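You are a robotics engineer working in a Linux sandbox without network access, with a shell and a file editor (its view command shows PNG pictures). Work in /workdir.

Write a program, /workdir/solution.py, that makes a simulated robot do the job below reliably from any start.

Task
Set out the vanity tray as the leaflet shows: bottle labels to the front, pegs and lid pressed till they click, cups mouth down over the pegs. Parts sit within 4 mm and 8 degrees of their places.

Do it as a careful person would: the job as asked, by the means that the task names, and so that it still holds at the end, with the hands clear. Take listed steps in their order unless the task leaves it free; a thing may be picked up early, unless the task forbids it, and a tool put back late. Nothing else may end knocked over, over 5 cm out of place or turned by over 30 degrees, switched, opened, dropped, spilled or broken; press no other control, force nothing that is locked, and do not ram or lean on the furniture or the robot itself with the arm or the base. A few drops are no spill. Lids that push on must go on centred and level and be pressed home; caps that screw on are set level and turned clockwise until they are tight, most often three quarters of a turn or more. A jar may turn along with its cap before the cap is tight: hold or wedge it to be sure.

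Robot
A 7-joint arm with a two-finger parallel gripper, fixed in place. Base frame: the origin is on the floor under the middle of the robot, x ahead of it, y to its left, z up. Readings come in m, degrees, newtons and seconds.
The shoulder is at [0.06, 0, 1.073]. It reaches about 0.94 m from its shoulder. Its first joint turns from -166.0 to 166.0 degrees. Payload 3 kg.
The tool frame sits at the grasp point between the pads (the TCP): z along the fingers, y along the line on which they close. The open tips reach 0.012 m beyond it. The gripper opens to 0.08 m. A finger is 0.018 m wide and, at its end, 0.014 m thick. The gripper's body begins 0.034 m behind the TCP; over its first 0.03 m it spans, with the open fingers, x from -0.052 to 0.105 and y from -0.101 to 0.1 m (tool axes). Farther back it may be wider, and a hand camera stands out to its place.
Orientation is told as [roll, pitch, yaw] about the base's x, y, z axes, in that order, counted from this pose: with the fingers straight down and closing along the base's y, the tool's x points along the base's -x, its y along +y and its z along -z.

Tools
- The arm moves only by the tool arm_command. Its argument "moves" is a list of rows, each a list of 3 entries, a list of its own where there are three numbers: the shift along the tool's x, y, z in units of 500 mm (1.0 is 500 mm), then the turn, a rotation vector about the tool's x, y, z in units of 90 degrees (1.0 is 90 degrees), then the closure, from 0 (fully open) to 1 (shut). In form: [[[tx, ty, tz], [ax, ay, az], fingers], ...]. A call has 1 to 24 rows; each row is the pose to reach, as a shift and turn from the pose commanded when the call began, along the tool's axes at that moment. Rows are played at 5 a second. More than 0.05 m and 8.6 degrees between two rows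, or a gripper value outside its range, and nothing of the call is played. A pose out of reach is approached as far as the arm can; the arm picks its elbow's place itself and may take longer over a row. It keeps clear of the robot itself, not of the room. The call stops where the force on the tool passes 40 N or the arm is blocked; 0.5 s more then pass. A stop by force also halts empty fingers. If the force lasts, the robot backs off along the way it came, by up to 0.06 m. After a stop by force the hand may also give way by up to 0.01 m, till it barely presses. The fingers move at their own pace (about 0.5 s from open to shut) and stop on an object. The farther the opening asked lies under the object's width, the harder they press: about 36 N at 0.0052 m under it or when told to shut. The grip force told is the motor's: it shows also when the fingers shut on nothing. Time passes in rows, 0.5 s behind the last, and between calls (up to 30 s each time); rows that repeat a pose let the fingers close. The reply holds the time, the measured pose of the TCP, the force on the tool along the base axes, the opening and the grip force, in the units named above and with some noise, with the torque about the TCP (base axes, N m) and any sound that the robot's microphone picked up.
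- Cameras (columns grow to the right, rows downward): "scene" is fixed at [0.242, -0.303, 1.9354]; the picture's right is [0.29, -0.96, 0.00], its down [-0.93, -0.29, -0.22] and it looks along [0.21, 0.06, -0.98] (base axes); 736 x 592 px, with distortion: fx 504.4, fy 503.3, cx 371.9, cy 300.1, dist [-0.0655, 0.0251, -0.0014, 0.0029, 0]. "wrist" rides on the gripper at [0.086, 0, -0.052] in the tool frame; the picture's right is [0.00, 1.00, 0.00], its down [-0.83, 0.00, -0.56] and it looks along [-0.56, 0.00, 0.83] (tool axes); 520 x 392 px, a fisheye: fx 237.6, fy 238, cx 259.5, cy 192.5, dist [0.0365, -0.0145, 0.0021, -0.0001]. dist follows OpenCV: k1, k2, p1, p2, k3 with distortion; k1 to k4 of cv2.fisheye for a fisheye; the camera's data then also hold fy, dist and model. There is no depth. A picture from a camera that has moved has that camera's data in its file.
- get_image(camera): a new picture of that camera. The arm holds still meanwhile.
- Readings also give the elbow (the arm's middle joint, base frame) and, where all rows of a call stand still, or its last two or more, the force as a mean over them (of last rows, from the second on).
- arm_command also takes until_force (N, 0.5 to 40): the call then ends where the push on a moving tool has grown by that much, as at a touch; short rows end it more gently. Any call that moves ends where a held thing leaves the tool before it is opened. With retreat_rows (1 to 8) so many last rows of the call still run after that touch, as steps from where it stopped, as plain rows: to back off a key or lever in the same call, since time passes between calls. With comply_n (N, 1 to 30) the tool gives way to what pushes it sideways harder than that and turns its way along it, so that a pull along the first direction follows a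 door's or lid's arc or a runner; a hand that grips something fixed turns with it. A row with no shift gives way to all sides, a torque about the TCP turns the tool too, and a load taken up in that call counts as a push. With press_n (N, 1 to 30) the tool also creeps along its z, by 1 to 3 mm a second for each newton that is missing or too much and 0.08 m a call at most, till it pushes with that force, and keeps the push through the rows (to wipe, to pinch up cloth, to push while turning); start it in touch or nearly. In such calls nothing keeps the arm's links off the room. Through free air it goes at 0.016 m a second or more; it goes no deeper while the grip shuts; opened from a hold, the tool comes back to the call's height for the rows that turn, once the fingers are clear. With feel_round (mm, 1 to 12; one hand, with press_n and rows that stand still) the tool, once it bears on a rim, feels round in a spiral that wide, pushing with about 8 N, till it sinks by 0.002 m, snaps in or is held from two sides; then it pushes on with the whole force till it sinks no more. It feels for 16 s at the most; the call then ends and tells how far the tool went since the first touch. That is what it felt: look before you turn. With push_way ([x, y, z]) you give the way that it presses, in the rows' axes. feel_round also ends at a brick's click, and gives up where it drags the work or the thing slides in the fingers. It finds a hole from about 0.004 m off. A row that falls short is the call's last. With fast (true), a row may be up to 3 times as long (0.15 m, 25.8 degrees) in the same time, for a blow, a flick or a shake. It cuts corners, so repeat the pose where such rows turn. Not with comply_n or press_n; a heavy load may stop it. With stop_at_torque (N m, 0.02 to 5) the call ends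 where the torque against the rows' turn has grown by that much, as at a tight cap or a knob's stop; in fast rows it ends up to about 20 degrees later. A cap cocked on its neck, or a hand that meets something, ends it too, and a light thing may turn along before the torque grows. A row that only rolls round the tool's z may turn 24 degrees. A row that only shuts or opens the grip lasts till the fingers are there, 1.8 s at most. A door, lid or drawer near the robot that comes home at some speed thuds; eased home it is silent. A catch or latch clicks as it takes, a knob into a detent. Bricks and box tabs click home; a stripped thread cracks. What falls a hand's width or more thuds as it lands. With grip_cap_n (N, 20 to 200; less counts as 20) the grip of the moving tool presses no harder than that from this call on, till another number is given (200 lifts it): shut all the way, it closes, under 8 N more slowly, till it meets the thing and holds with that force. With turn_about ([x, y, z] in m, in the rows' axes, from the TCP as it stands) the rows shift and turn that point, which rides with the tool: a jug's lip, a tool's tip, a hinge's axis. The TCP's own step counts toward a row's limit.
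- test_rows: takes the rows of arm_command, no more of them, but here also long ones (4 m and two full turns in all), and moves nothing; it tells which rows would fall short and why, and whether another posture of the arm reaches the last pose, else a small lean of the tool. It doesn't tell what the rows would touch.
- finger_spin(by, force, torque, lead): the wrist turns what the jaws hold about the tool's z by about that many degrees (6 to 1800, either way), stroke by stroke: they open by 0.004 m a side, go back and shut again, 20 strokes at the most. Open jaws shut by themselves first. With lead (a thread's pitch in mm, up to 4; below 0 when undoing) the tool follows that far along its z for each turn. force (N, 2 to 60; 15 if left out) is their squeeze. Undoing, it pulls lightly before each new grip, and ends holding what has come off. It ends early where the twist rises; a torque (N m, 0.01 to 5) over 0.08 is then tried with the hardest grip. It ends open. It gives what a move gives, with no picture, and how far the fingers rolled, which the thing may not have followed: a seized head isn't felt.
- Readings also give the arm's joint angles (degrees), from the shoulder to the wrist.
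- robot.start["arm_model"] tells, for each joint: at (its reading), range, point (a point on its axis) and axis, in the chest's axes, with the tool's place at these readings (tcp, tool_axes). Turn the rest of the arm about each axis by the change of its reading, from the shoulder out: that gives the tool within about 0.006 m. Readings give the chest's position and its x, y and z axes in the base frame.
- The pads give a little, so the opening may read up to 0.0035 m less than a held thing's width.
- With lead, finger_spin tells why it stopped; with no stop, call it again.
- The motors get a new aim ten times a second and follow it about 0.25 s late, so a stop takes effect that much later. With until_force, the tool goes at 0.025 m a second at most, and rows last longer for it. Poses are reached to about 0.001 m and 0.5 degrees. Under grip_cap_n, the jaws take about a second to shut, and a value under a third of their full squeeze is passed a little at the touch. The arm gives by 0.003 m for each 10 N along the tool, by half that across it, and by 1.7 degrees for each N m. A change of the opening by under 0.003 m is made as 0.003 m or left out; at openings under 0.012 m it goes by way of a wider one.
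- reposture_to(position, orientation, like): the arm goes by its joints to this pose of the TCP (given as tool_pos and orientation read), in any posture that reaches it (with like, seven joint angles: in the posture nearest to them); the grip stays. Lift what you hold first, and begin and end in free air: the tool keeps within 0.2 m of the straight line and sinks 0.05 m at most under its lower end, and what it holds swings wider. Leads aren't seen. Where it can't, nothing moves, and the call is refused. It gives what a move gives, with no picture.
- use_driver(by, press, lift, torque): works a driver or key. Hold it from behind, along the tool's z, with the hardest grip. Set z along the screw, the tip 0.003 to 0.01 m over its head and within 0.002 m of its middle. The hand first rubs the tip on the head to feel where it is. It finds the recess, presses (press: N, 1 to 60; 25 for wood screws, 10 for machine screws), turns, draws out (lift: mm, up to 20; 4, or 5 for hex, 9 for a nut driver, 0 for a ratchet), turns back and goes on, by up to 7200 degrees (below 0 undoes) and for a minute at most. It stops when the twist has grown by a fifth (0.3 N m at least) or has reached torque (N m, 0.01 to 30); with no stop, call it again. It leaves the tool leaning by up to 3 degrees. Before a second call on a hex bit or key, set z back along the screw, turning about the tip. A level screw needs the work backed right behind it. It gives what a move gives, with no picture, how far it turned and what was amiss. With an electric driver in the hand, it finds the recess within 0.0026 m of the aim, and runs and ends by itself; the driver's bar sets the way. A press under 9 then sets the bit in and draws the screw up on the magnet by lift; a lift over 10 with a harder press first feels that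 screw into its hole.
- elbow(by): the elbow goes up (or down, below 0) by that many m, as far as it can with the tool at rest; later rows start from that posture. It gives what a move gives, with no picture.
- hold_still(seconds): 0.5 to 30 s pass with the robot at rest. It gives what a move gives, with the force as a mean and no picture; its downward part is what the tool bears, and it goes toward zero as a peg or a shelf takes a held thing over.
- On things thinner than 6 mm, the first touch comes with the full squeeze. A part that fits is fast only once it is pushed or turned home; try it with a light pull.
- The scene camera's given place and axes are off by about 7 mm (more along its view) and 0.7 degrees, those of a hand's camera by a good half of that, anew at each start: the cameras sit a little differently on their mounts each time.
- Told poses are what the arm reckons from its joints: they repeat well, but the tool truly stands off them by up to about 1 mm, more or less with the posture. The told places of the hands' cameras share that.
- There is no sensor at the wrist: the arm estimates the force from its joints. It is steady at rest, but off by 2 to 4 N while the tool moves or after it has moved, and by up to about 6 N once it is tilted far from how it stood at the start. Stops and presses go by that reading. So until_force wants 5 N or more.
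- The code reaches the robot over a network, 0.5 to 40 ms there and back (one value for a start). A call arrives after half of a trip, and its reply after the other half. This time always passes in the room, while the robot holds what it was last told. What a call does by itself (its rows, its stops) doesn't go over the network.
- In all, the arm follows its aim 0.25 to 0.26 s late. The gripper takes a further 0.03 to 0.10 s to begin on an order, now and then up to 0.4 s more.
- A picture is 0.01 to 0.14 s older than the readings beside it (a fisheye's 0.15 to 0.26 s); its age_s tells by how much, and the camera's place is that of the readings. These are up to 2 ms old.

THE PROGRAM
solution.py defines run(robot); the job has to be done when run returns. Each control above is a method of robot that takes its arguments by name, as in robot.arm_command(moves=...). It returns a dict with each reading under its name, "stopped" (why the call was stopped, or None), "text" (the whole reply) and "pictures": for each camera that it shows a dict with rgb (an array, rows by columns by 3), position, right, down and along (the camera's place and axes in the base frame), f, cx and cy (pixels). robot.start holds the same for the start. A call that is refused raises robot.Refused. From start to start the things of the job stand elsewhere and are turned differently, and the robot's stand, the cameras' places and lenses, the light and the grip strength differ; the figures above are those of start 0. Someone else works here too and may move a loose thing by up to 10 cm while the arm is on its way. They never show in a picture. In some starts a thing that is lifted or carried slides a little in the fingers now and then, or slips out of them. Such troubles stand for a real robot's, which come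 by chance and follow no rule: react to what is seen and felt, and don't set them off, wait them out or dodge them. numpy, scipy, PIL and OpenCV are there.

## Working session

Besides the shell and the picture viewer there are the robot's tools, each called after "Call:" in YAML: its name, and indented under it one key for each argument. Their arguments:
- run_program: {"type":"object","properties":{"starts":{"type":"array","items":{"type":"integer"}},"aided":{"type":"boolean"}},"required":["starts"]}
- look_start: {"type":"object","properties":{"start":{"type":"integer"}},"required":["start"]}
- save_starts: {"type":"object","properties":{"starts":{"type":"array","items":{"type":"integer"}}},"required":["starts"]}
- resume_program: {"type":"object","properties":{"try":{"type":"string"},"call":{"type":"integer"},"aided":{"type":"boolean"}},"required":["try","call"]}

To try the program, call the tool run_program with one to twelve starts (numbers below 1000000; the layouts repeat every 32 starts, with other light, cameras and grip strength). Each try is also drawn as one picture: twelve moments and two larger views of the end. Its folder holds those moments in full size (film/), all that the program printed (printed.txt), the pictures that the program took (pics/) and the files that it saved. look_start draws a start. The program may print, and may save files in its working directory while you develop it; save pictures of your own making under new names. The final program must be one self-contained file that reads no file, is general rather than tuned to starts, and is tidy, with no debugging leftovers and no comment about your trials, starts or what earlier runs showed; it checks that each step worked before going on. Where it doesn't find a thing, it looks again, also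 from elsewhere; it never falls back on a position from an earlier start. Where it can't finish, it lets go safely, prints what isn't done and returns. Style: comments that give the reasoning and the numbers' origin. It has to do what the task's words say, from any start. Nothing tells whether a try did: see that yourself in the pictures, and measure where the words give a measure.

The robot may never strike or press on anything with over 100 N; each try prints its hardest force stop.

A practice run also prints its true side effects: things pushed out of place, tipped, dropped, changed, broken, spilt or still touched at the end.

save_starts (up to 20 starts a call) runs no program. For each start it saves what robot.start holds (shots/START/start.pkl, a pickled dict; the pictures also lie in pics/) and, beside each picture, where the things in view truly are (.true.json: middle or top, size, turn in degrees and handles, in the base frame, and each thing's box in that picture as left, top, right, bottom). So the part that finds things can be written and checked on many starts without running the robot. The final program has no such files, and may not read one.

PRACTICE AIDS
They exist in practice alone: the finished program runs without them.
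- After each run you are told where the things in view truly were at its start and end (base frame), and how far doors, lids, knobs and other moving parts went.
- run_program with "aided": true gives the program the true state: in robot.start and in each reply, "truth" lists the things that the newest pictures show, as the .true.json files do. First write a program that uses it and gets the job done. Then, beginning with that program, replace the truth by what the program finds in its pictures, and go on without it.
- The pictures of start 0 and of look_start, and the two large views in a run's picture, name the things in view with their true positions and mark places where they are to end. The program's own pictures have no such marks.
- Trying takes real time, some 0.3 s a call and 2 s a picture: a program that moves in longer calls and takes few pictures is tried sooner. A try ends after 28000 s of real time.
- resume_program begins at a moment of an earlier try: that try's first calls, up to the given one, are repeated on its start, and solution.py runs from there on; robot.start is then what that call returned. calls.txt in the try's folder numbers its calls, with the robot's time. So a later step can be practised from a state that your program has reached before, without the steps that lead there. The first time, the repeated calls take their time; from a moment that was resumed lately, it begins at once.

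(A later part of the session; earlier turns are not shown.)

```bash
cd /workdir; cat src/c_parts.py
```

```text
# ----------------------------------------------------------------------------------------------
# The set. Sizes (mm) and colours were measured on the parts; fronts are towards their own -y.
# ----------------------------------------------------------------------------------------------

COUNTER = 0.74          # the counter's nominal height; the calibration measures it anew
TRAY_TOP, TRAY_FLOOR = 20, 10
CADDY_TOP, CELL_FLOOR = 62, 5
DISH_TOP, DISH_FLOOR = 22, 14
PEG_X = (93.8, 174.4)
BOTTLE_X = (-84.1, -39.1, 5.9, 50.9)
BACK_ROW, FRONT_ROW, SLOT = 40.1, -49.7, (144.1, -54.6)
# The caddy's cells: x, y, length, width.
CELLS = {"yellow carton": (-23.2, -13.4, 42.5, 19), "pink carton": (23.2, -13.4, 42.5, 19),
         "teal kit": (-31.3, 12.6, 28.4, 19.6), "comb": (0, 12.6, 28.4, 15.7),
         "orange kit": (31.3, 12.6, 28.4, 19.6)}


def tray_shape():
    shape = Shape().solid(rectangle(440, 180, 0), rectangle(440, 180, TRAY_TOP))
    shape.outline(rectangle(438, 179, TRAY_TOP - 0.7), spare=12, spacing=12)
    rounds = [(30, -174, BACK_ROW), (25, 22.9, BACK_ROW)] + [(38.6, x, BACK_ROW) for x in PEG_X]
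    levels = (TRAY_FLOOR, TRAY_TOP + 5)
    for radius, x, y in rounds + [(15, x, FRONT_ROW) for x in BOTTLE_X]:
        shape.ring(radius, TRAY_TOP, x, y, hollow=True)
        shape.solid(*(circle(radius, z, x, y, sides=12) for z in levels), cut=True)
    for length, width, x, y in [(102.2, 60.2, -74, BACK_ROW), (84.2, 58.2, -164, FRONT_ROW),
                                (62, 4.7, *SLOT)]:
        shape.outline(rectangle(length, width, TRAY_TOP, x, y), hollow=True, spacing=4)
        shape.solid(*(rectangle(length, width, z, x, y) for z in levels), cut=True)
    return shape


def caddy_shape():
    foot, top = rectangle(99.6, 57.6, 0), rectangle(99.6, 57.6, CADDY_TOP)
    shape = Shape().solid(foot, top).outline(foot, spare=5).outline(top, spare=5)
    for x, y, length, width in CELLS.values():
        shape.outline(rectangle(length, width, CADDY_TOP, x, y), hollow=True)
    return shape


def rack_shape():
    shape = Shape().box(309, 49, 35, spare=5)
    for x in (-45, 12):                             # two cells that stay empty
        shape.outline(rectangle(41.5, 17.5, 35, x), hollow=True)
    return shape


def on_leaflet(*places):
    """Points of the sheet, which leans back by 30 degrees, from their x and their way up it."""
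    return np.array([(x, up * np.cos(60 * DEG), 6.6 + up * np.sin(60 * DEG)) for x, up in places])


def leaflet_shape():
    face = on_leaflet((-210, 0), (210, 0), (210, 300), (-210, 300))
    return Shape().solid(face, rectangle(420, 170, 0, y=83)).outline(face, spacing=12)


def dispenser_shape():
    shape = Shape().lathe([(28.8, 0), (28.8, 115), (25, 127), (16, 138), (16, 152.5), (4, 152.5),
                           (4, 179), (11.7, 179), (11.7, 189.5)],
                          [(28.8, 1), (16, 152.5), (11.7, 179), (11.7, 189.5)])
    shape.solid(rectangle(7.6, 27, 184, y=-23.5), rectangle(1, 27, 187.5, y=-23.5))     # the spout
    for x in (-3.8, 3.8):
        shape.line((x, -11, 184), (x, -37, 184), spacing=1.5)
    return shape


def jar_shape():
    shape = Shape().lathe([(24, 0), (24, 55)], [(24, 0), (23.9, 55), (17.8, 45.2)])     # the last: its cotton pads
    return shape.solid(circle(21, 45, sides=20), circle(21, 60, sides=20), cut=True)


def sign_shape():
    shape = Shape().box(59.2, 3, 79.6, foot=0.4)    # its rounded edges make it look smaller than it is
    for x in (-30, 30):     # seen edge on, as it is in the hand, only its ends tell where it is
        for z in (0, 80):
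            shape.line((x, -1.5, z), (x, 1.5, z), spare=0.9, spacing=0.7)
    return shape


def dish_shape():
    shape = Shape().solid(rectangle(82, 56, 0), rectangle(82, 56, DISH_FLOOR))
    for length, width, x, y in [(9, 56, -36.5, 0), (9, 56, 36.5, 0), (82, 9, 0, -23.5), (82, 9, 0, 23.5)]:
        shape.solid(rectangle(length, width, DISH_FLOOR, x, y), rectangle(length, width, DISH_TOP, x, y))
    for length, width, z in [(82, 56, 0), (81.5, 55.5, 21.5), (65, 39, 21)]:
        shape.outline(rectangle(length, width, z), spare=6)
    return shape


@dataclass
class Hold:
    """A way to take a part from above. At yaw 0 the fingers close along its y, the camera at -x."""
    width: float            # of the part between the pads
    tips: float             # how low the finger tips go on it
    yaws: tuple = tuple(range(0, 360, 15))
    x: float = 0
    slack: float = 0        # how far the hand may also be off that place, along the pads
    spare: float = 6        # between each open pad and the part
    cost: float = 0
    final: bool = True      # fit for seating the part, not only for setting it aside
    tilts: tuple = (0, 8, -8, 16, -16, 24, -24, 32, -32, 40, -40, 48, -48, 56, -56)


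ACROSS, LENGTHWISE = (0, 180), (90, 270)
ON_SIDE, ON_A_FACE = ((90, 0),), ((90, 90), (90, 0))


@dataclass(eq=False)
class Kind:
    """What all parts of one sort share."""
    shape: Shape
    period: float           # the turn (degrees) after which its form is the same; 0 if it is round
    core: list              # inner points at which its colour shows from above
    holds: list = ()
    wobble: float = 0       # the planner's cost of standing it on the bare counter
    squeeze: float = 200    # the most that the fingers may press it with (N); 200 is no limit
    dent: float = 0         # if even 20 N would crush it: how far the fingers may press it in
    alike: tuple = (0,)     # the turns (degrees) after which it looks nearly the same from afar
    lies: tuple = ()        # how it can lie once it has fallen over: tipped and spun by so many degrees
    waists: tuple = ()      # the places (mm) along its axis where it can be gripped then ...
    flanks: tuple = ()      # ... and where its colour shows, if a label is at those

    @property
    def length(self):
        return self.shape.corners()[:, 2].max()

    def middle(self, T):
        return transform(T, self.length / 2 * UP)

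    def end_for_end(self, T):
        return T @ pose(self.length * UP, rotation((0, np.pi, 0)))

    def doubles(self, T):
        """T, and the poses that look nearly the same from afar."""
        spun = [T @ upright(0, 0, 0, turn * DEG) for turn in self.alike]
        return spun + [self.end_for_end(T)] * bool(lying(T) and self.shape.cones)

    def colour_points(self, T):
        """Where its colour shows when it is at T."""
        points = np.outer(self.flanks or self.waists, UP) if lying(T) and self.waists else self.core
        return transform(T, np.reshape(points, (-1, 3)) * MM)

    def resting(self, tip=0, spin=0, level=0):
        """Its pose over the origin: spun about its axis, tipped towards x, and borne at this level (mm)."""
        T = pose(axes=rotation((0, tip * DEG, 0)) @ rotation(spin * DEG * UP))
        corners = transform(T, self.shape.corners())
        low, high = corners.min(0), corners.max(0)
        return shifted(T, (-(low[0] + high[0]) / 2, 0, level * MM - low[2]))


def along_x(z, *places):
    return [(x, 0, z) for x in places]


def round_z(radius, z):
    return circle(radius, z, sides=4).tolist()


def turned(profile, rings):
    return Shape().lathe(profile, rings)


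TRAY = Kind(tray_shape(), 360, [])
LEAFLET = Kind(leaflet_shape(), 360,        # its colour is that of its darkest pictures
               on_leaflet((100, 36), (145, 36), (190, 36), (-15, 29), (55, 20), (-160, 136)))
RACK = Kind(rack_shape(), 360, along_x(34, -148, -74, -16, 148))
BLOCK = Kind(Shape().box(99.5, 39.5, 20), 180, along_x(20, -42, 0, 42))
PEG = Kind(turned([(4.8, 0), (4.8, 6), (7.8, 6), (7.8, 58.6), (5, 61.8)],
                  [(4.6, 0.1), (7.6, 6.2), (7.8, 58.6), (5, 61.8)]), 0,
           along_x(52, -3, 3) + along_x(36, -3, 3), [Hold(16, 42, slack=6)], wobble=4,
           lies=ON_SIDE, waists=(53, 46, 36, 26))
CUP = Kind(turned([(36, 0), (36, 4), (34.3, 4), (26.3, 85.3)], [(26.3, 85.3), (33.6, 12.5)]), 0,
           round_z(14, 84), [Hold(59, 52, slack=5)], dent=4, lies=((96.8, 0),), waists=(62, 50))
JAR = Kind(jar_shape(), 0, round_z(22, 54),
           [Hold(48, 37, slack=6), Hold(48, 44, cost=0.5)], lies=ON_SIDE, waists=(46, 30))
LID = Kind(turned([(16.8, 0), (17, 9), (23.5, 9), (23.5, 12.6), (7.9, 12.6), (7.9, 26.2), (5.9, 28.2)],
                  [(16.8, 0.2), (23.5, 9.1), (23.4, 12.9), (7.9, 26.2), (5.9, 28.2)]), 0,
           round_z(15, 11), [Hold(16, 14.8)], lies=((139, 0),), waists=(10.8,))
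CADDY = Kind(caddy_shape(), 360, along_x(CADDY_TOP - 1, -47, -15, 15, 47),
             [Hold(58, 44, ACROSS, slack=20), Hold(58, 52, ACROSS, slack=20, cost=1),
              Hold(58, 44, ACROSS, slack=42, cost=2, final=False)], alike=(0, 180))
CARTON = Kind(Shape().box(39.8, 16, 100, foot=1.5), 180, along_x(100, -12, 0, 12),
              [Hold(16, 80, ACROSS, slack=12), Hold(40, 80, LENGTHWISE, cost=1),
               Hold(16, 90, ACROSS, slack=18, cost=2, final=False), Hold(40, 90, LENGTHWISE, slack=6, cost=2, final=False)],
              squeeze=20, lies=ON_A_FACE, waists=(88, 70, 55, 40))
KIT = Kind(Shape().box(26, 17, 190, foot=1.5), 180, along_x(190, -6, 6), [Hold(17, 168, ACROSS)], wobble=4, squeeze=20,
           lies=ON_A_FACE, waists=(176, 150, 105, 80, 50))
COMB = Kind(Shape().box(26, 13, 150, foot=1.5), 180, along_x(120, -6, 6), [Hold(13, 131, ACROSS)], wobble=4, squeeze=20,
            lies=ON_A_FACE, waists=(137, 110, 75, 45))
DISPENSER = Kind(dispenser_shape(), 360, round_z(8, 152) + round_z(5, 188),
                 [Hold(23.4, 174, LENGTHWISE), Hold(23.4, 174, (70, 110, 250, 290), cost=0.5)],
                 alike=tuple(range(0, 360, 4)), lies=ON_SIDE, waists=(104, 85), flanks=(5, 132, 146, 184))
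DISH = Kind(dish_shape(), 180, along_x(22, -37, -15, 15, 37),
            [Hold(9, 17, LENGTHWISE, x, slack=7, tilts=(0, 8, -8, 16, -16)) for x in (-36.5, 36.5)] + [Hold(56, 8, ACROSS, slack=22)])
SOAP = Kind(Shape().box(52.3, 30.5, 19.5, foot=1.2, spare=5), 180, along_x(20, -16, 0, 16),
            [Hold(54, 9.5, LENGTHWISE, slack=7), Hold(34, 9.5, ACROSS, slack=15),
             Hold(34, 12.5, ACROSS, slack=15, cost=3)])
# A bottle is seated with the camera before its label, so that the label's way can be measured.
BOTTLE = Kind(turned([(14, 0), (14, 63), (10.4, 67), (10.4, 83.5)], [(13.9, 1.5), (10, 83.5)]), 0, round_z(3, 82),
              [Hold(20, 68, (90,), spare=4), Hold(20, 68, (75, 105), spare=4, cost=0.5),
               Hold(20, 68, (60, 120), spare=4, cost=2), Hold(20, 68, final=False)],
              lies=ON_SIDE, waists=(76, 54, 34, 14), flanks=(76, 70, 12))
SIGN = Kind(sign_shape(), 180, along_x(79.2, -18, 0, 18), [Hold(3, 62, ACROSS)], wobble=np.inf,
            lies=((90, 90),), waists=(72, 56, 20))


@dataclass(eq=False)
class Thing:
    name: str
    kind: Kind
    colour: tuple = None    # as View.tint gives it
    home: tuple = None      # a part that comes in a holder: the holder's name, and x and z in it
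    seat: tuple = None      # what it goes into: that thing's name, and x, y and z of its foot there
    depth: float = 10       # how far its foot goes under the rim of its seat
    turns: tuple = (0,)     # the ways (degrees) that it may face in its seat
    clicks: bool = False    # whether it has to be pressed home ...
    clicked: bool = False   # ... and whether that has been heard
    covers: str = None      # what must be in place under it
    lines: list = ()        # a bottle: the height (mm) and half width (degrees) of each line of print
    pose: np.ndarray = None
    host: "Thing" = None    # what it stands in now
    seated: bool = False
    failed: tuple = ()      # the grips that led to trouble
    label: np.ndarray = 0   # a bottle: the misfit of each turn of its label, from all pictures so far


@dataclass
class Place:
    """Where a part can stand: in the frame of the thing that holds it, or else on the counter."""
    local: np.ndarray
    host: Thing = None
    depth: float = 0        # how far (m) its foot goes under the host's rim

    @property
    def pose(self):
        return self.local if self.host is None else self.host.pose @ self.local

    def snug(self, kind):
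        """Whether a part of this kind has so little play here that it may land on the rim."""
        return self.host is not None and kind not in (CUP, SOAP)


WHITE, BLACK, YELLOW = (0, -0.02, 0), (0.02, -0.04, -1.4), (0.08, -0.56, -0.15)


def make_things():
    """The furniture, and then the parts in the leaflet's order."""
    any_way, either = tuple(range(0, 360, 15)), (0, 180)

    def on_tray(x, y, z=TRAY_FLOOR):
        return "tray", x, y, z

    def in_caddy(name, kind, colour, home=None):
        return Thing(name, kind, colour, home and ("rack", home, 5),
                     ("caddy", *CELLS[name][:2], CELL_FLOOR), CADDY_TOP - CELL_FLOOR, either)

    sides = list(zip(("left", "right"), (-25, 25), PEG_X))
    bottles = [("shampoo", (0.35, -0.33, -0.1), [(37.7, 52)]), ("conditioner", WHITE, [(37.5, 50)]),
               ("shower gel", (-0.36, -0.32, -0.4), [(40, 45), (34.5, 21)]),
               ("body lotion", (-0.21, 0.32, -0.2), [(39.7, 28), (34.5, 37)])]
    return {thing.name: thing for thing in [
        Thing("tray", TRAY), Thing("leaflet", LEAFLET, (0.03, -0.06, -0.9)),
        Thing("rack", RACK, (0.2, -0.24, -0.3)), Thing("peg block", BLOCK, (0.19, -0.2, -0.42)),
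        *[Thing(f"{side} peg", PEG, (0.2, -0.5, -0.45), ("peg block", home, 14),
                on_tray(x, BACK_ROW, 4), 6, any_way, clicks=True) for side, home, x in sides],
        *[Thing(f"{side} cup", CUP, WHITE, seat=on_tray(x, BACK_ROW), turns=any_way, covers=f"{side} peg")
          for side, _, x in sides],
        Thing("jar", JAR, (-0.1, -0.06, -0.6), seat=on_tray(22.9, BACK_ROW), turns=any_way),
        Thing("lid", LID, (0.2, -0.21, -0.36), None, ("jar", 0, 0, 47.5), 7.5, any_way, clicks=True),
        Thing("caddy", CADDY, BLACK, seat=on_tray(-74, BACK_ROW)),
        in_caddy("yellow carton", CARTON, YELLOW),
        in_caddy("pink carton", CARTON, (0.25, 0.05, -0.12)),
        # With both kits beside it, in the rack or in the caddy, the hand can't get down to the comb.
        in_caddy("orange kit", KIT, (0.37, -0.3, -0.12), home=51),
        in_caddy("comb", COMB, (-0.06, -0.03, -0.6), home=85),
        in_caddy("teal kit", KIT, (-0.5, 0.12, -0.3), home=125),
        Thing("dispenser", DISPENSER, BLACK, seat=on_tray(-174, BACK_ROW)),
        Thing("dish", DISH, WHITE, seat=on_tray(-164, FRONT_ROW), turns=either),
        Thing("soap", SOAP, (0.12, 0.26, -0.2), None, ("dish", 0, 0, DISH_FLOOR), DISH_TOP - DISH_FLOOR, either),
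        *[Thing(name, BOTTLE, colour, seat=on_tray(x, FRONT_ROW), lines=[(49.7, 37), *title, (27, 25)])
          for (name, colour, title), x in zip(bottles, BOTTLE_X)],
        Thing("sign", SIGN, (0.03, -0.09, -0.15), ("rack", -112, 5), on_tray(*SLOT))]}
```

```bash
cd /workdir; cat src/d_find.py
```

```text
# ----------------------------------------------------------------------------------------------
# Finding things
# ----------------------------------------------------------------------------------------------

# Ratings. Things in their true places get 0.3 to 0.9, chance matches with other things seldom over 0.25.
GONE, FOUND, SURE, PLAIN = 0.12, 0.2, 0.28, 0.55


def note(*words):
    print(*words)


def likeness(tints, colour):
    """From 0 to 1. Shade and gloss change brightness a lot, and strong colours more than pale ones."""
    spread = 0.075 + 0.1 * np.hypot(*colour[:2])
    apart = np.maximum(tints, np.float32([-1, -1, BLACK[2]])) - np.float32(colour)
    return np.exp(-0.5 * ((apart / np.float32([spread, spread, 0.55])) ** 2).sum(-1))


def hue_match(tints, colour):
    """From 0 to 1. It keeps what is merely grey, like the tray or a shadow, from passing for a pale colour."""
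    hue = np.subtract(colour, WHITE)[:2]
    if np.linalg.norm(hue) < 0.055:
        return 1
    return np.clip(2 * (tints[..., :2] - WHITE[:2]) @ hue / (hue @ hue), 0.2, 1)


def colour_match(colour, points, views, others=()):
    """How well the pictures show this colour at these points."""
    match = np.concatenate([likeness(view.tint(view.sample(view.project(points[view.clear(points, others)])[0])), colour)
                            for view in views])
    return match.mean() if len(match) else 0.0


class Search:
    """Seeks things on a patch of the counter.

    The pictures are laid on level planes. On the plane at the height of a thing's top, that top
    shows in its true form and in the same place in all of them, while everything else blurs."""

    def __init__(self, views, frame, size, cell, others=()):
        self.views, self.frame, self.cell, self.others = views, frame, cell, list(others)
        x, y = (np.arange(-side / 2, side / 2, cell) for side in size)
        self.grid = np.stack(np.meshgrid(x, y, 0.0), -1)[:, :, 0].astype(np.float32)
        self.planes = {}
        self.terrain = Terrain(self.others, frame[2, 3])

    def plane(self, height):
        """At this height (mm): the edges, as doubled directions, and the tints."""
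        if height not in self.planes:
            points = transform(self.frame, self.grid + height * MM * UP)
            total = np.full(points.shape[:2], 0.3, np.float32)
            edges, tints = np.zeros(total.shape, np.complex64), np.zeros(points.shape, np.float32)
            for view in self.views:
                sparse = points[1::3, 1::3]
                clear = view.clear(sparse.reshape(-1, 3), self.others).reshape(sparse.shape[:2])
                if not clear.any():
                    continue
                distance = np.linalg.norm(sparse - view.eye, axis=2)
                # A picture counts by the pixels that it spends on the place.
                weight = clear * (view.eye[2] - sparse[..., 2]).clip(0) / distance ** 3
                weight = cv2.resize(weight.astype(np.float32), points.shape[1::-1])
                blur = 0.35 * self.cell * view.focal[0] / max(distance[clear].min(), 0.1)
                image = cv2.GaussianBlur(view.rgb, (0, 0), max(blur, 0.6))
                laid = view.sample(view.project(points)[0], image)
                slope = (cv2.Sobel(laid, -1, 1, 0) + 1j * cv2.Sobel(laid, -1, 0, 1)) / 8
                doubled = (slope ** 2).mean(2)
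                # Shadows make broad slopes, edges narrow ones; the grain's are up to about 1.5.
                sharp = cv2.morphologyEx(np.sqrt(np.abs(doubled)), cv2.MORPH_TOPHAT, np.ones((5, 5))) ** 2
                edges += weight * doubled / (np.abs(doubled) + 1e-6) * sharp / (sharp + 1.5 ** 2)
                tints += weight[..., None] * view.tint(laid)
                total += weight
            self.planes[height] = edges / total, tints / total[..., None]
        return self.planes[height]

    def scan(self, thing, rest, turn):
        """Slides and turns the resting thing over the patch: the (score, pose) of each peak."""
        kind, eye = thing.kind, transform(inverse(rest), 0.4 * UP)
        points, tangents, _ = kind.shape.edges(eye)
        tangents = tangents @ rest[:3, :3].T
        crown = np.flatnonzero(~kind.shape.hides(eye, points, -0.4 * MM) & (np.abs(tangents[:, 2]) < 0.7))
        crown = crown[::len(crown) // 90 + 1]
        points, tangents, core = transform(rest, points[crown]), tangents[crown], kind.colour_points(rest)
        size = np.linalg.norm(points[:, :2], axis=1).max()
        turn = turn or (np.pi if lying(rest) else kind.period * DEG / 2)
        yaws = np.arange(-turn, turn, 1.5 * self.cell / size) if turn else [0.0]
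        pad = int(size / self.cell) + 3
        rows, columns = self.grid.shape[:2]

        def padded(image):
            return np.pad(cv2.GaussianBlur(image.astype(np.float32), (0, 0), 0.7), pad)

        def windows(images, samples):
            corners = (np.rint(samples[:, :2] / self.cell).astype(int) + pad).tolist()
            return [image[row:row + rows, column:column + columns] for image, (column, row) in zip(images, corners)]

        def at_levels(samples, make):
            levels = [3 * round(z / MM / 3) for z in samples[:, 2]]
            images = {z: padded(make(*self.plane(z))) for z in set(levels)}
            return [images[z] for z in levels]

        real, imaginary = (at_levels(points, lambda edges, _: part(edges)) for part in (np.real, np.imag))
        colours = at_levels(core, lambda _, tints: likeness(tints, thing.colour) ** 0.5 * hue_match(tints, thing.colour))
        best, best_yaw = np.full((rows, columns), -1.0, np.float32), np.zeros((rows, columns))
        for yaw in yaws:
            axes = rotation(yaw * UP).T
            x, y, _ = (tangents @ axes).T
            score = np.zeros((rows, columns), np.float32)
            for images, factors in ((real, y * y - x * x), (imaginary, -2 * x * y)):
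                for window, factor in zip(windows(images, points @ axes), factors / len(points)):
                    cv2.scaleAdd(window, factor, score, score)
            if len(core):
                score *= sum(windows(colours, core @ axes)) / len(core)
            best_yaw[score > best] = yaw
            best = np.maximum(best, score)
        peaks = np.argwhere((best == cv2.dilate(best, np.ones((7, 7), np.uint8))) & (best > 0.01))
        peaks = sorted(map(tuple, peaks), key=lambda at: -best[at])[:20]
        return [(best[at], self.frame @ upright(*self.grid[at], best_yaw[at]) @ rest) for at in peaks]

    def candidates(self, thing, count, rests=(np.eye(4),), turn=None):
        """The likeliest poses of the thing, resting in one of these ways and turned by up to turn."""
        peaks = [peak for rest in rests for peak in self.scan(thing, rest, turn)]
        return [T for _, T in sorted(peaks, key=lambda peak: -peak[0])[:count]]


def ways_to_rest(kind):
    """The poses in which a thing may be found over a point of the counter, in groups by likelihood."""
    yield [kind.resting()] * (kind is not SIGN)
    if kind.holds:
        on_tray = (TRAY_FLOOR, TRAY_TOP)
        yield [kind.resting(*lie) for lie in kind.lies]
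        yield [kind.resting(*lie, level) for lie in kind.lies + ((0, 0),) * (kind is not SIGN) for level in on_tray]
        # With one end up on something, in steps that the search can tell apart.
        length = kind.length / MM
        slopes = np.degrees(np.arcsin(np.arange(12, min(0.7 * length, 110), 12) / length))
        yield [kind.resting(tip + side * slope, spin, level) for tip, spin in kind.lies
               for slope in slopes for side in (-1, 1) for level in (0, TRAY_TOP - 4)
               ] + [kind.resting(90, 90 + roll) for roll in (-20, 20) if kind is SIGN]


def leanings(kind, T):
    """Poses of a thing that leans, with its top where it is when it stands at T."""
    top = pose(kind.length * UP)
    return [T @ top @ pose(axes=rotation(lean * DEG * way)) @ inverse(top)
            for lean in (6, 12, 19, 27) for way in circle(1, 0, sides=8)]


def top_first(kind, T, views, others):
    """A lying part's pose, turned end for end if need be. The long boxes have yellow tops, and
    the others have their names printed near their tops."""
    width, thickness, length = np.ptp(kind.shape.corners(), axis=0)
    turned = kind.end_for_end(T)
    if kind.shape.cones:
        note("   ends", [sum(view.confirms(kind.shape, each, others) for view in views) for each in (T, turned)])
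        return max(T, turned, key=lambda each: sum(view.confirms(kind.shape, each, others) for view in views))
    if kind in (KIT, COMB):
        return max(T, turned, key=lambda each: colour_match(YELLOW, transform(each, [(length - 2 * MM) * UP]), views, others))
    marks = np.zeros(2)
    for view, side in product(views, (-1, 1)):
        across, along = np.meshgrid(np.linspace(-0.35, 0.35, 15) * width, np.linspace(0.76, 0.85, 9) * length)
        ends = transform(T, [np.stack([across, 0 * across + side * thickness / 2, z], -1)
                             for z in (along, length - along)])
        sight = view.eye - ends.mean((0, 1, 2))
        if view.clear(ends[:, ::4, ::7].reshape(-1, 3), others).all():
            weight = max(side * T[:3, 1] @ unit(sight) - 0.2, 0) / (sight @ sight)
            marks += weight * view.tint(view.sample(view.project(ends)[0]))[..., 2].std(2).mean(1)
    note("   marks", marks)
    return T if marks[0] >= marks[1] else turned


ROUND_ABOUT = np.arange(0, 360, 2) * DEG       # a bottle's wall, counted from its -y ...
LABEL_LEVELS = np.arange(21.0, 57.0, 0.5)       # ... and the heights (mm) of its label


def label_band(half_width):
    """For each turn of the label: where round the wall a centred mark of this half width is."""
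    apart = np.abs(wrap(ROUND_ABOUT[:, None] - ROUND_ABOUT)) / DEG
    return np.clip((half_width - apart) / 6 + 0.5, 0, 1)


def unrolled(T, view, others):
    """The wall of a bottle at T, laid flat: its tints, its print, and how squarely each column shows."""
    normals = np.stack([np.sin(ROUND_ABOUT), -np.cos(ROUND_ABOUT), 0 * ROUND_ABOUT], 1)
    wall = transform(T, (13.9 * normals[:, None] + LABEL_LEVELS[:, None] * UP) * MM)
    facing = (unit(view.eye - wall.mean(1)) * (normals @ T[:3, :3].T)).sum(1)
    clear = view.clear(wall[:, 4::8].reshape(-1, 3), others).reshape(len(wall), -1).all(1)
    tints = view.tint(view.sample(view.project(wall)[0]))
    # Print is darker than the blank paper over and under it, whatever the shading.
    ink = cv2.morphologyEx(cv2.GaussianBlur(tints[..., 2], (0, 0), 1.5), cv2.MORPH_BLACKHAT, np.ones((1, 19)))
    return tints, ink, facing * clear


def label_misfit(bottle, view, others):
    """For each turn of the label: how badly that would explain a picture from afar.

    The label is pale paper that reaches 62 degrees to either side; on the white bottle only its
    lines of print show."""
    tints, ink, facing = unrolled(bottle.pose, view, others)
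    # A column counts by the square of the pixels that a degree of it takes up.
    weight = (facing > 0.25) * (0.1 * facing / np.linalg.norm(view.eye - bottle.pose[:3, 3] - 0.04 * UP)) ** 2

    def compare(seen, half_width):
        return (label_band(half_width) - seen.clip(0, 1)) ** 2 @ weight

    if bottle.colour != WHITE:
        own = np.array(bottle.colour[:2])
        return 3 * compare(1.6 - 2 * np.median(tints[..., :2], 1) @ own / (own @ own), 62)
    lines = [(grey_closing(ink[:, np.abs(LABEL_LEVELS - level) < 2.6].max(1), 5, mode="wrap"), half_width)
             for level, half_width in bottle.lines]
    return sum(compare((line - 0.02) / 0.06, half_width - 2) for line, half_width in lines)


def label_turn(bottle, sightings, others):
    """The label's turn from close by, in (view, bottle's pose) pairs; None if its print does not show."""
    expected = sum(label_band(half_width)[..., None] * np.exp(-0.5 * ((LABEL_LEVELS - level) / 1.5) ** 2)
                   for level, half_width in bottle.lines)[..., 5:-7].reshape(len(ROUND_ABOUT), -1)
    match = 0
    for view, T in sightings:
        _, ink, facing = unrolled(T, view, others)
        ink = ink[:, 5:-7]      # without the paper's edges
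        weight = np.repeat(np.clip(facing / max(facing.max(), 0.3) - 0.4, 0, 0.25), ink.shape[1]) + 1e-9
        weight /= weight.sum()
        seen, wanted = ink.ravel() - ink.ravel() @ weight, expected - (expected @ weight)[:, None]
        match += wanted @ (weight * seen) / np.sqrt((wanted ** 2 @ weight + 1e-3) * (seen ** 2 @ weight + 1e-6))
    # A label that faces the camera correlates by 0.6 to 0.9, a bare wall by under 0.3.
    return wrap(ROUND_ABOUT[match.argmax()]) if match.max() > 0.5 * len(sightings) else None


def caught(kind, place):
    """The poses in which a part can come to rest at its place without being properly in."""
    if kind is SIGN and place.host:     # it tips till it lies against the side of its slot
        return [place.pose @ stepped([0, play / 2, 0, play / place.depth, 0, 0]) for play in (-1.7 * MM, 1.7 * MM)]
    half = kind.shape.corners()[:, :2].max(0)
    if half.min() < 15 * MM or not 0 < place.depth < 12 * MM:
        return []           # a slim part would fall either in or over
    poses = []
    for way in np.array([(1, 0, 0), (-1, 0, 0), (0, 1, 0), (0, -1, 0)]):    # the side that is up on the rim
        reach = half @ np.abs(way[:2])
        tipped = pose(-reach * way, rotation(np.cross(way, UP) * np.arcsin(place.depth / (2 * reach))))
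        poses.append(place.pose @ tipped @ pose((reach + 2.5 * MM) * way))
    return poses


def least(misfit):
    """The index of the best turn. Where several fit alike, as on a side not yet seen, the middle one."""
    return (gaussian_filter1d(misfit, 1, mode="wrap") + 0.02 * gaussian_filter1d(misfit, 20, mode="wrap")).argmin()


@dataclass
class Sighting:
    pose: np.ndarray = None
    rating: float = 0
    host: Thing = None      # what the thing seems to stand in


def likeliest(*sightings):
    return max(sightings, key=lambda sighting: sighting.rating, default=Sighting())


class World:
    """What is known of where things are."""

    def __init__(self):
        self.things = make_things()
        self.tray = self.things["tray"]
        self.counter = COUNTER
        self.extent = None      # the part of the counter on which things were found
        self.carried = None

    def standing(self, *but):
        return [thing for thing in self.things.values()
                if thing.pose is not None and thing is not self.carried and thing not in but]

    def obstacles(self, *but):
        return [(thing.kind.shape, thing.pose) for thing in self.standing(*but)]

    def terrain(self, *but):
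        return Terrain(self.obstacles(*but), self.counter)

    def put(self, thing, T):
        """Sets a thing's pose, and with it those of all that stands in it."""
        for other in self.contents(thing):
            self.put(other, T @ inverse(thing.pose) @ other.pose)
        thing.pose = T

    def seats(self, thing):
        host, *place = thing.seat
        return [Place(upright(*np.array(place) * MM, turn * DEG), self.things[host], thing.depth * MM)
                for turn in thing.turns]

    def ready_for(self, thing):
        """Whether what the part goes into, or over, is in place."""
        needed = self.things[thing.covers or thing.seat[0]]
        return needed is self.tray or needed.seated

    def check_seat(self, thing):
        """Notes whether the part is where it belongs, by somewhat less than the task allows."""
        def sits_in(seat):
            turn = lean_of(thing.pose) if len(thing.turns) > 2 else gap(thing.pose, seat.pose)[1]
            return np.linalg.norm(thing.kind.middle(thing.pose) - thing.kind.middle(seat.pose)) < 3.8 * MM and turn < 7 * DEG

        thing.seated = (bool(thing.seat) and self.ready_for(thing) and (thing.clicked or not thing.clicks)
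                        and any(map(sits_in, self.seats(thing))))
        if thing.seated:
            thing.host = self.things[thing.seat[0]]

    def contents(self, thing):
        return [other for other in self.things.values() if other.host is thing]

    def forget(self, thing):
        thing.pose = None
        for each in [thing] + self.contents(thing):
            each.host, each.seated = None, False

    def refine(self, thing, T, views, doubt=3 * MM, free=False):
        """Fits a resting thing that is within about doubt of T: its pose and a rating from 0 to 1.
        If free, its height and lean are as doubtful as its place."""
        kind, others = thing.kind, self.obstacles(thing)
        corners = transform(T, kind.shape.corners())
        middle = (corners.min(0) + corners.max(0)) / 2
        views = sorted((view for view in views if view.project(corners)[1].any()),
                       key=lambda view: np.linalg.norm(view.eye - middle))[:7]
        if not views:
            return T, 0.0
        reach = np.clip(1.5 * doubt * views[0].focal[0] / np.linalg.norm(views[0].eye - middle), 3, 14)
        size = np.linalg.norm(corners[:, :2] - middle[:2], axis=1).max()
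        turn = doubt / size if kind.period or lean_of(T) > 10 * DEG else 0
        if kind is SIGN and lean_of(T) < 20 * DEG:
            turn = 0.2 * DEG    # its slot tells its turn better than its own edges do
        # The slim things that come in holders have play there, and may lean.
        height, lean = 0.5 * MM, 1.5 * DEG if thing.home or lean_of(T) > 2 * DEG else 0
        if free:
            height, lean = doubt, 5 * DEG
        elif abs(lean_of(T) - 90 * DEG) < 0.1 * DEG:    # it lies flat on something level
            height, lean = 0.1 * MM, 0
        T, fit = fit_pose(kind.shape, T, views, [doubt, doubt, height, lean, lean, turn],
                          np.rint(np.geomspace(reach, 2, 4 + 3 * free)), others)
        colour = colour_match(thing.colour, kind.colour_points(T), views, others) if thing.colour else 1
        return T, fit.support * colour * min(fit.count / 30, 1)

    def realign(self, host, views):
        """Measures anew, from close by, what a part is about to be set into."""
        start, doubt = host.pose, 1.5 * MM
        if host.seated:     # what it holds may hide it, but it has little play in its pocket
            self.realign(host.host, views)
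            start, doubt = min((seat.pose for seat in self.seats(host)), key=lambda T: gap(T, host.pose)[1]), 0.7 * MM
        T, rating = self.refine(host, start, views, doubt)
        note(f"  host {rating:.2f}", host.name, 1000 * (T[:3, 3] - start[:3, 3]))
        self.put(host, T)

    def vacant(self, thing, T):
        """Whether no other thing is known to be where this one would be."""
        inner = transform(T, thing.kind.shape.corners().mean(0)[None])
        return not any(shape.hides(transform(inverse(at), inner + MM), transform(inverse(at), inner), 0)[0]
                       for shape, at in self.obstacles(thing, *self.contents(thing)))

    def best(self, thing, guesses, views, doubt=3 * MM):
        rated = [self.refine(thing, T, views, doubt) for T in guesses]
        return max(rated, key=lambda pair: pair[1], default=(None, 0.0))

    def missing(self, things, view):
        """Those of these things whose places the picture shows well, but not them."""
        gone = []
        for thing in things:
            others = self.obstacles(thing)
            core = thing.kind.colour_points(thing.pose)
            if (len(core) and np.linalg.norm(core.mean(0) - view.eye) < 0.33 and view.clear(core, others).mean() > 0.7
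                    and len(view.visible_edges(thing.kind.shape, thing.pose, others)[0]) >= 30):
                rating = self.refine(thing, thing.pose, [view])[1]
                if rating < 0.25: note(f"   review {thing.name} {rating:.2f} at {np.linalg.norm(core.mean(0) - view.eye):.2f}", _n())
                if rating < GONE:
                    gone.append(thing)
        return gone

    def home(self, thing):
        holder, x, z = thing.home
        return Place(pose((x * MM, 0, z * MM)), self.things[holder], 0.03)

    def search_for(self, thing, search, groups=4):
        """The likeliest pose on the patch. The odder a pose, the more it has to show."""
        kind, doubt = thing.kind, 1.2 * search.cell

        def sighting(guess, oddness, free=False):
            T, rating = self.refine(thing, guess, search.views, doubt, free)
            return Sighting(T, rating * (1 if search.terrain.bears(kind, T) else 0.7) - oddness)

        best, guesses = Sighting(), []
        for oddness, rests in zip(0.03 * np.arange(groups), ways_to_rest(kind)):
            new = [T for T in search.candidates(thing, 12, rests) if self.vacant(thing, T)][:8]
            found = likeliest(*(sighting(T, oddness) for T in new))
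            note(f"   search {thing.name} {oddness:.2f} {len(rests)} {found.rating:.2f}")
            best = likeliest(best, found)
            if best.rating > PLAIN and not lying(best.pose):
                return best
            if new:
                guesses += [found.pose] + (new[:6] if lying(found.pose) else leanings(kind, found.pose))
        if groups > 3 and kind.holds:   # it may be propped on a rim, or lean on another part
            found = likeliest(*(sighting(T, 0.1, free=True) for T in guesses))
            note(f"   search free {found.rating:.2f}")
            best = likeliest(best, found)
        return best

    def search_round(self, thing, near, views):
        """Seeks a thing within 14 cm of this pose."""
        kind = thing.kind
        size = np.linalg.norm(kind.shape.corners()[:, :2], axis=1).max()
        cell = np.clip(size / 25, 2.5 * MM, 5 * MM)
        there = Sighting(*self.refine(thing, near, views, 1.2 * cell), thing.host)
        note(f"   relocate {thing.name} there {there.rating:.2f}")
        if thing.host and there.rating > FOUND and gap(there.pose, thing.pose)[0] < 4 * MM:
            return there
        patch = (0.28 + max(2 * size, kind.length),) * 2
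        others = self.obstacles(thing, *self.contents(thing))
        search = Search(views, upright(*kind.middle(near)[:2], self.counter), patch, cell, others)
        options = [self.search_for(thing, search)]
        if search.terrain.bears(kind, there.pose):
            options.append(Sighting(there.pose, there.rating - 0.03 * lying(near)))
        # It may have fallen back into its holder, or into its seat.
        for place in ([self.home(thing)] if thing.home else []) + (self.seats(thing)[:1] if thing.seat else []):
            if place.host.pose is not None and gap(place.pose, near)[0] < 0.14:
                T, rating = self.best(thing, [place.pose] + caught(kind, place), views, 1.5 * MM)
                options.append(Sighting(T, rating + 0.03, place.host))
        return likeliest(*options)

    def whole_counter(self, views, *but):
        return Search(views, self.tray.pose @ pose((0, 0.03, 0)), (1.36, 0.66), 2.5 * MM, self.obstacles(*but))

    def accept(self, thing, sighting, views):
        """Takes a sighting for true, and settles what the thing's form leaves open."""
        T, last, kind = sighting.pose, thing.pose, thing.kind
        if lying(T):
            T = top_first(kind, T, views, self.obstacles(thing))
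            if kind is SIGN:
                thing.turns = (0, 180)      # its faces are printed alike
        elif last is not None and not lying(last):
            # Of the turns that look alike, the nearest: what stands in the thing has not changed sides.
            turn = yaw_of(T) - yaw_of(last)
            T = T @ upright(0, 0, 0, (wrap(turn, kind.period * DEG) if kind.period else 0) - turn)
        if last is None or gap(T, last)[0] > 4 * MM:
            thing.seated, thing.clicked, thing.label = False, False, 0
        thing.host = sighting.host
        self.put(thing, T)
        self.read_label(thing, views)

    def read_label(self, thing, views):
        """Adds these pictures to what is known of a bottle's label, and turns its pose to match."""
        if thing.kind is BOTTLE and not thing.seated and not lying(thing.pose):
            misfit = thing.label + sum(label_misfit(thing, view, self.obstacles(thing)) for view in views)
            thing.label = np.roll(misfit, -least(misfit))
            thing.pose = thing.pose @ upright(0, 0, 0, ROUND_ABOUT[least(misfit)])

    def take_stock(self, views):
        """Finds the things that have no pose yet, standing as they were handed out."""
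        def settle(thing, sighting):
            if sighting.rating < 0.3: note("found", thing.name, round(sighting.rating, 2))
            if sighting.rating > FOUND:
                self.accept(thing, sighting, views)

        leaflet = self.things["leaflet"]
        if leaflet.pose is None:    # it stands behind the tray, facing the front
            search = Search(views, self.tray.pose @ pose((0.1, 0.25, 0)), (1.0, 0.4), 5 * MM, self.obstacles())
            settle(leaflet, Sighting(*self.best(leaflet, search.candidates(leaflet, 3, turn=35 * DEG), views, 8 * MM)))
        # White things show faintly on the white counter, so they are sought once the rest is masked.
        for white in (False, True):
            search = self.whole_counter(views)
            for thing in self.things.values():
                if thing.pose is None and thing is not leaflet and (thing.colour == WHITE) == white:
                    home = thing.home and self.home(thing)
                    if home and home.host.pose is not None:
                        guesses, doubt = [home.pose] + caught(thing.kind, home), (0.2 if thing.kind is SIGN else 2) * MM
                        settle(thing, Sighting(*self.best(thing, guesses, views, doubt), home.host))
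                    if thing.pose is None:
                        settle(thing, self.search_for(thing, search, groups=1))
```

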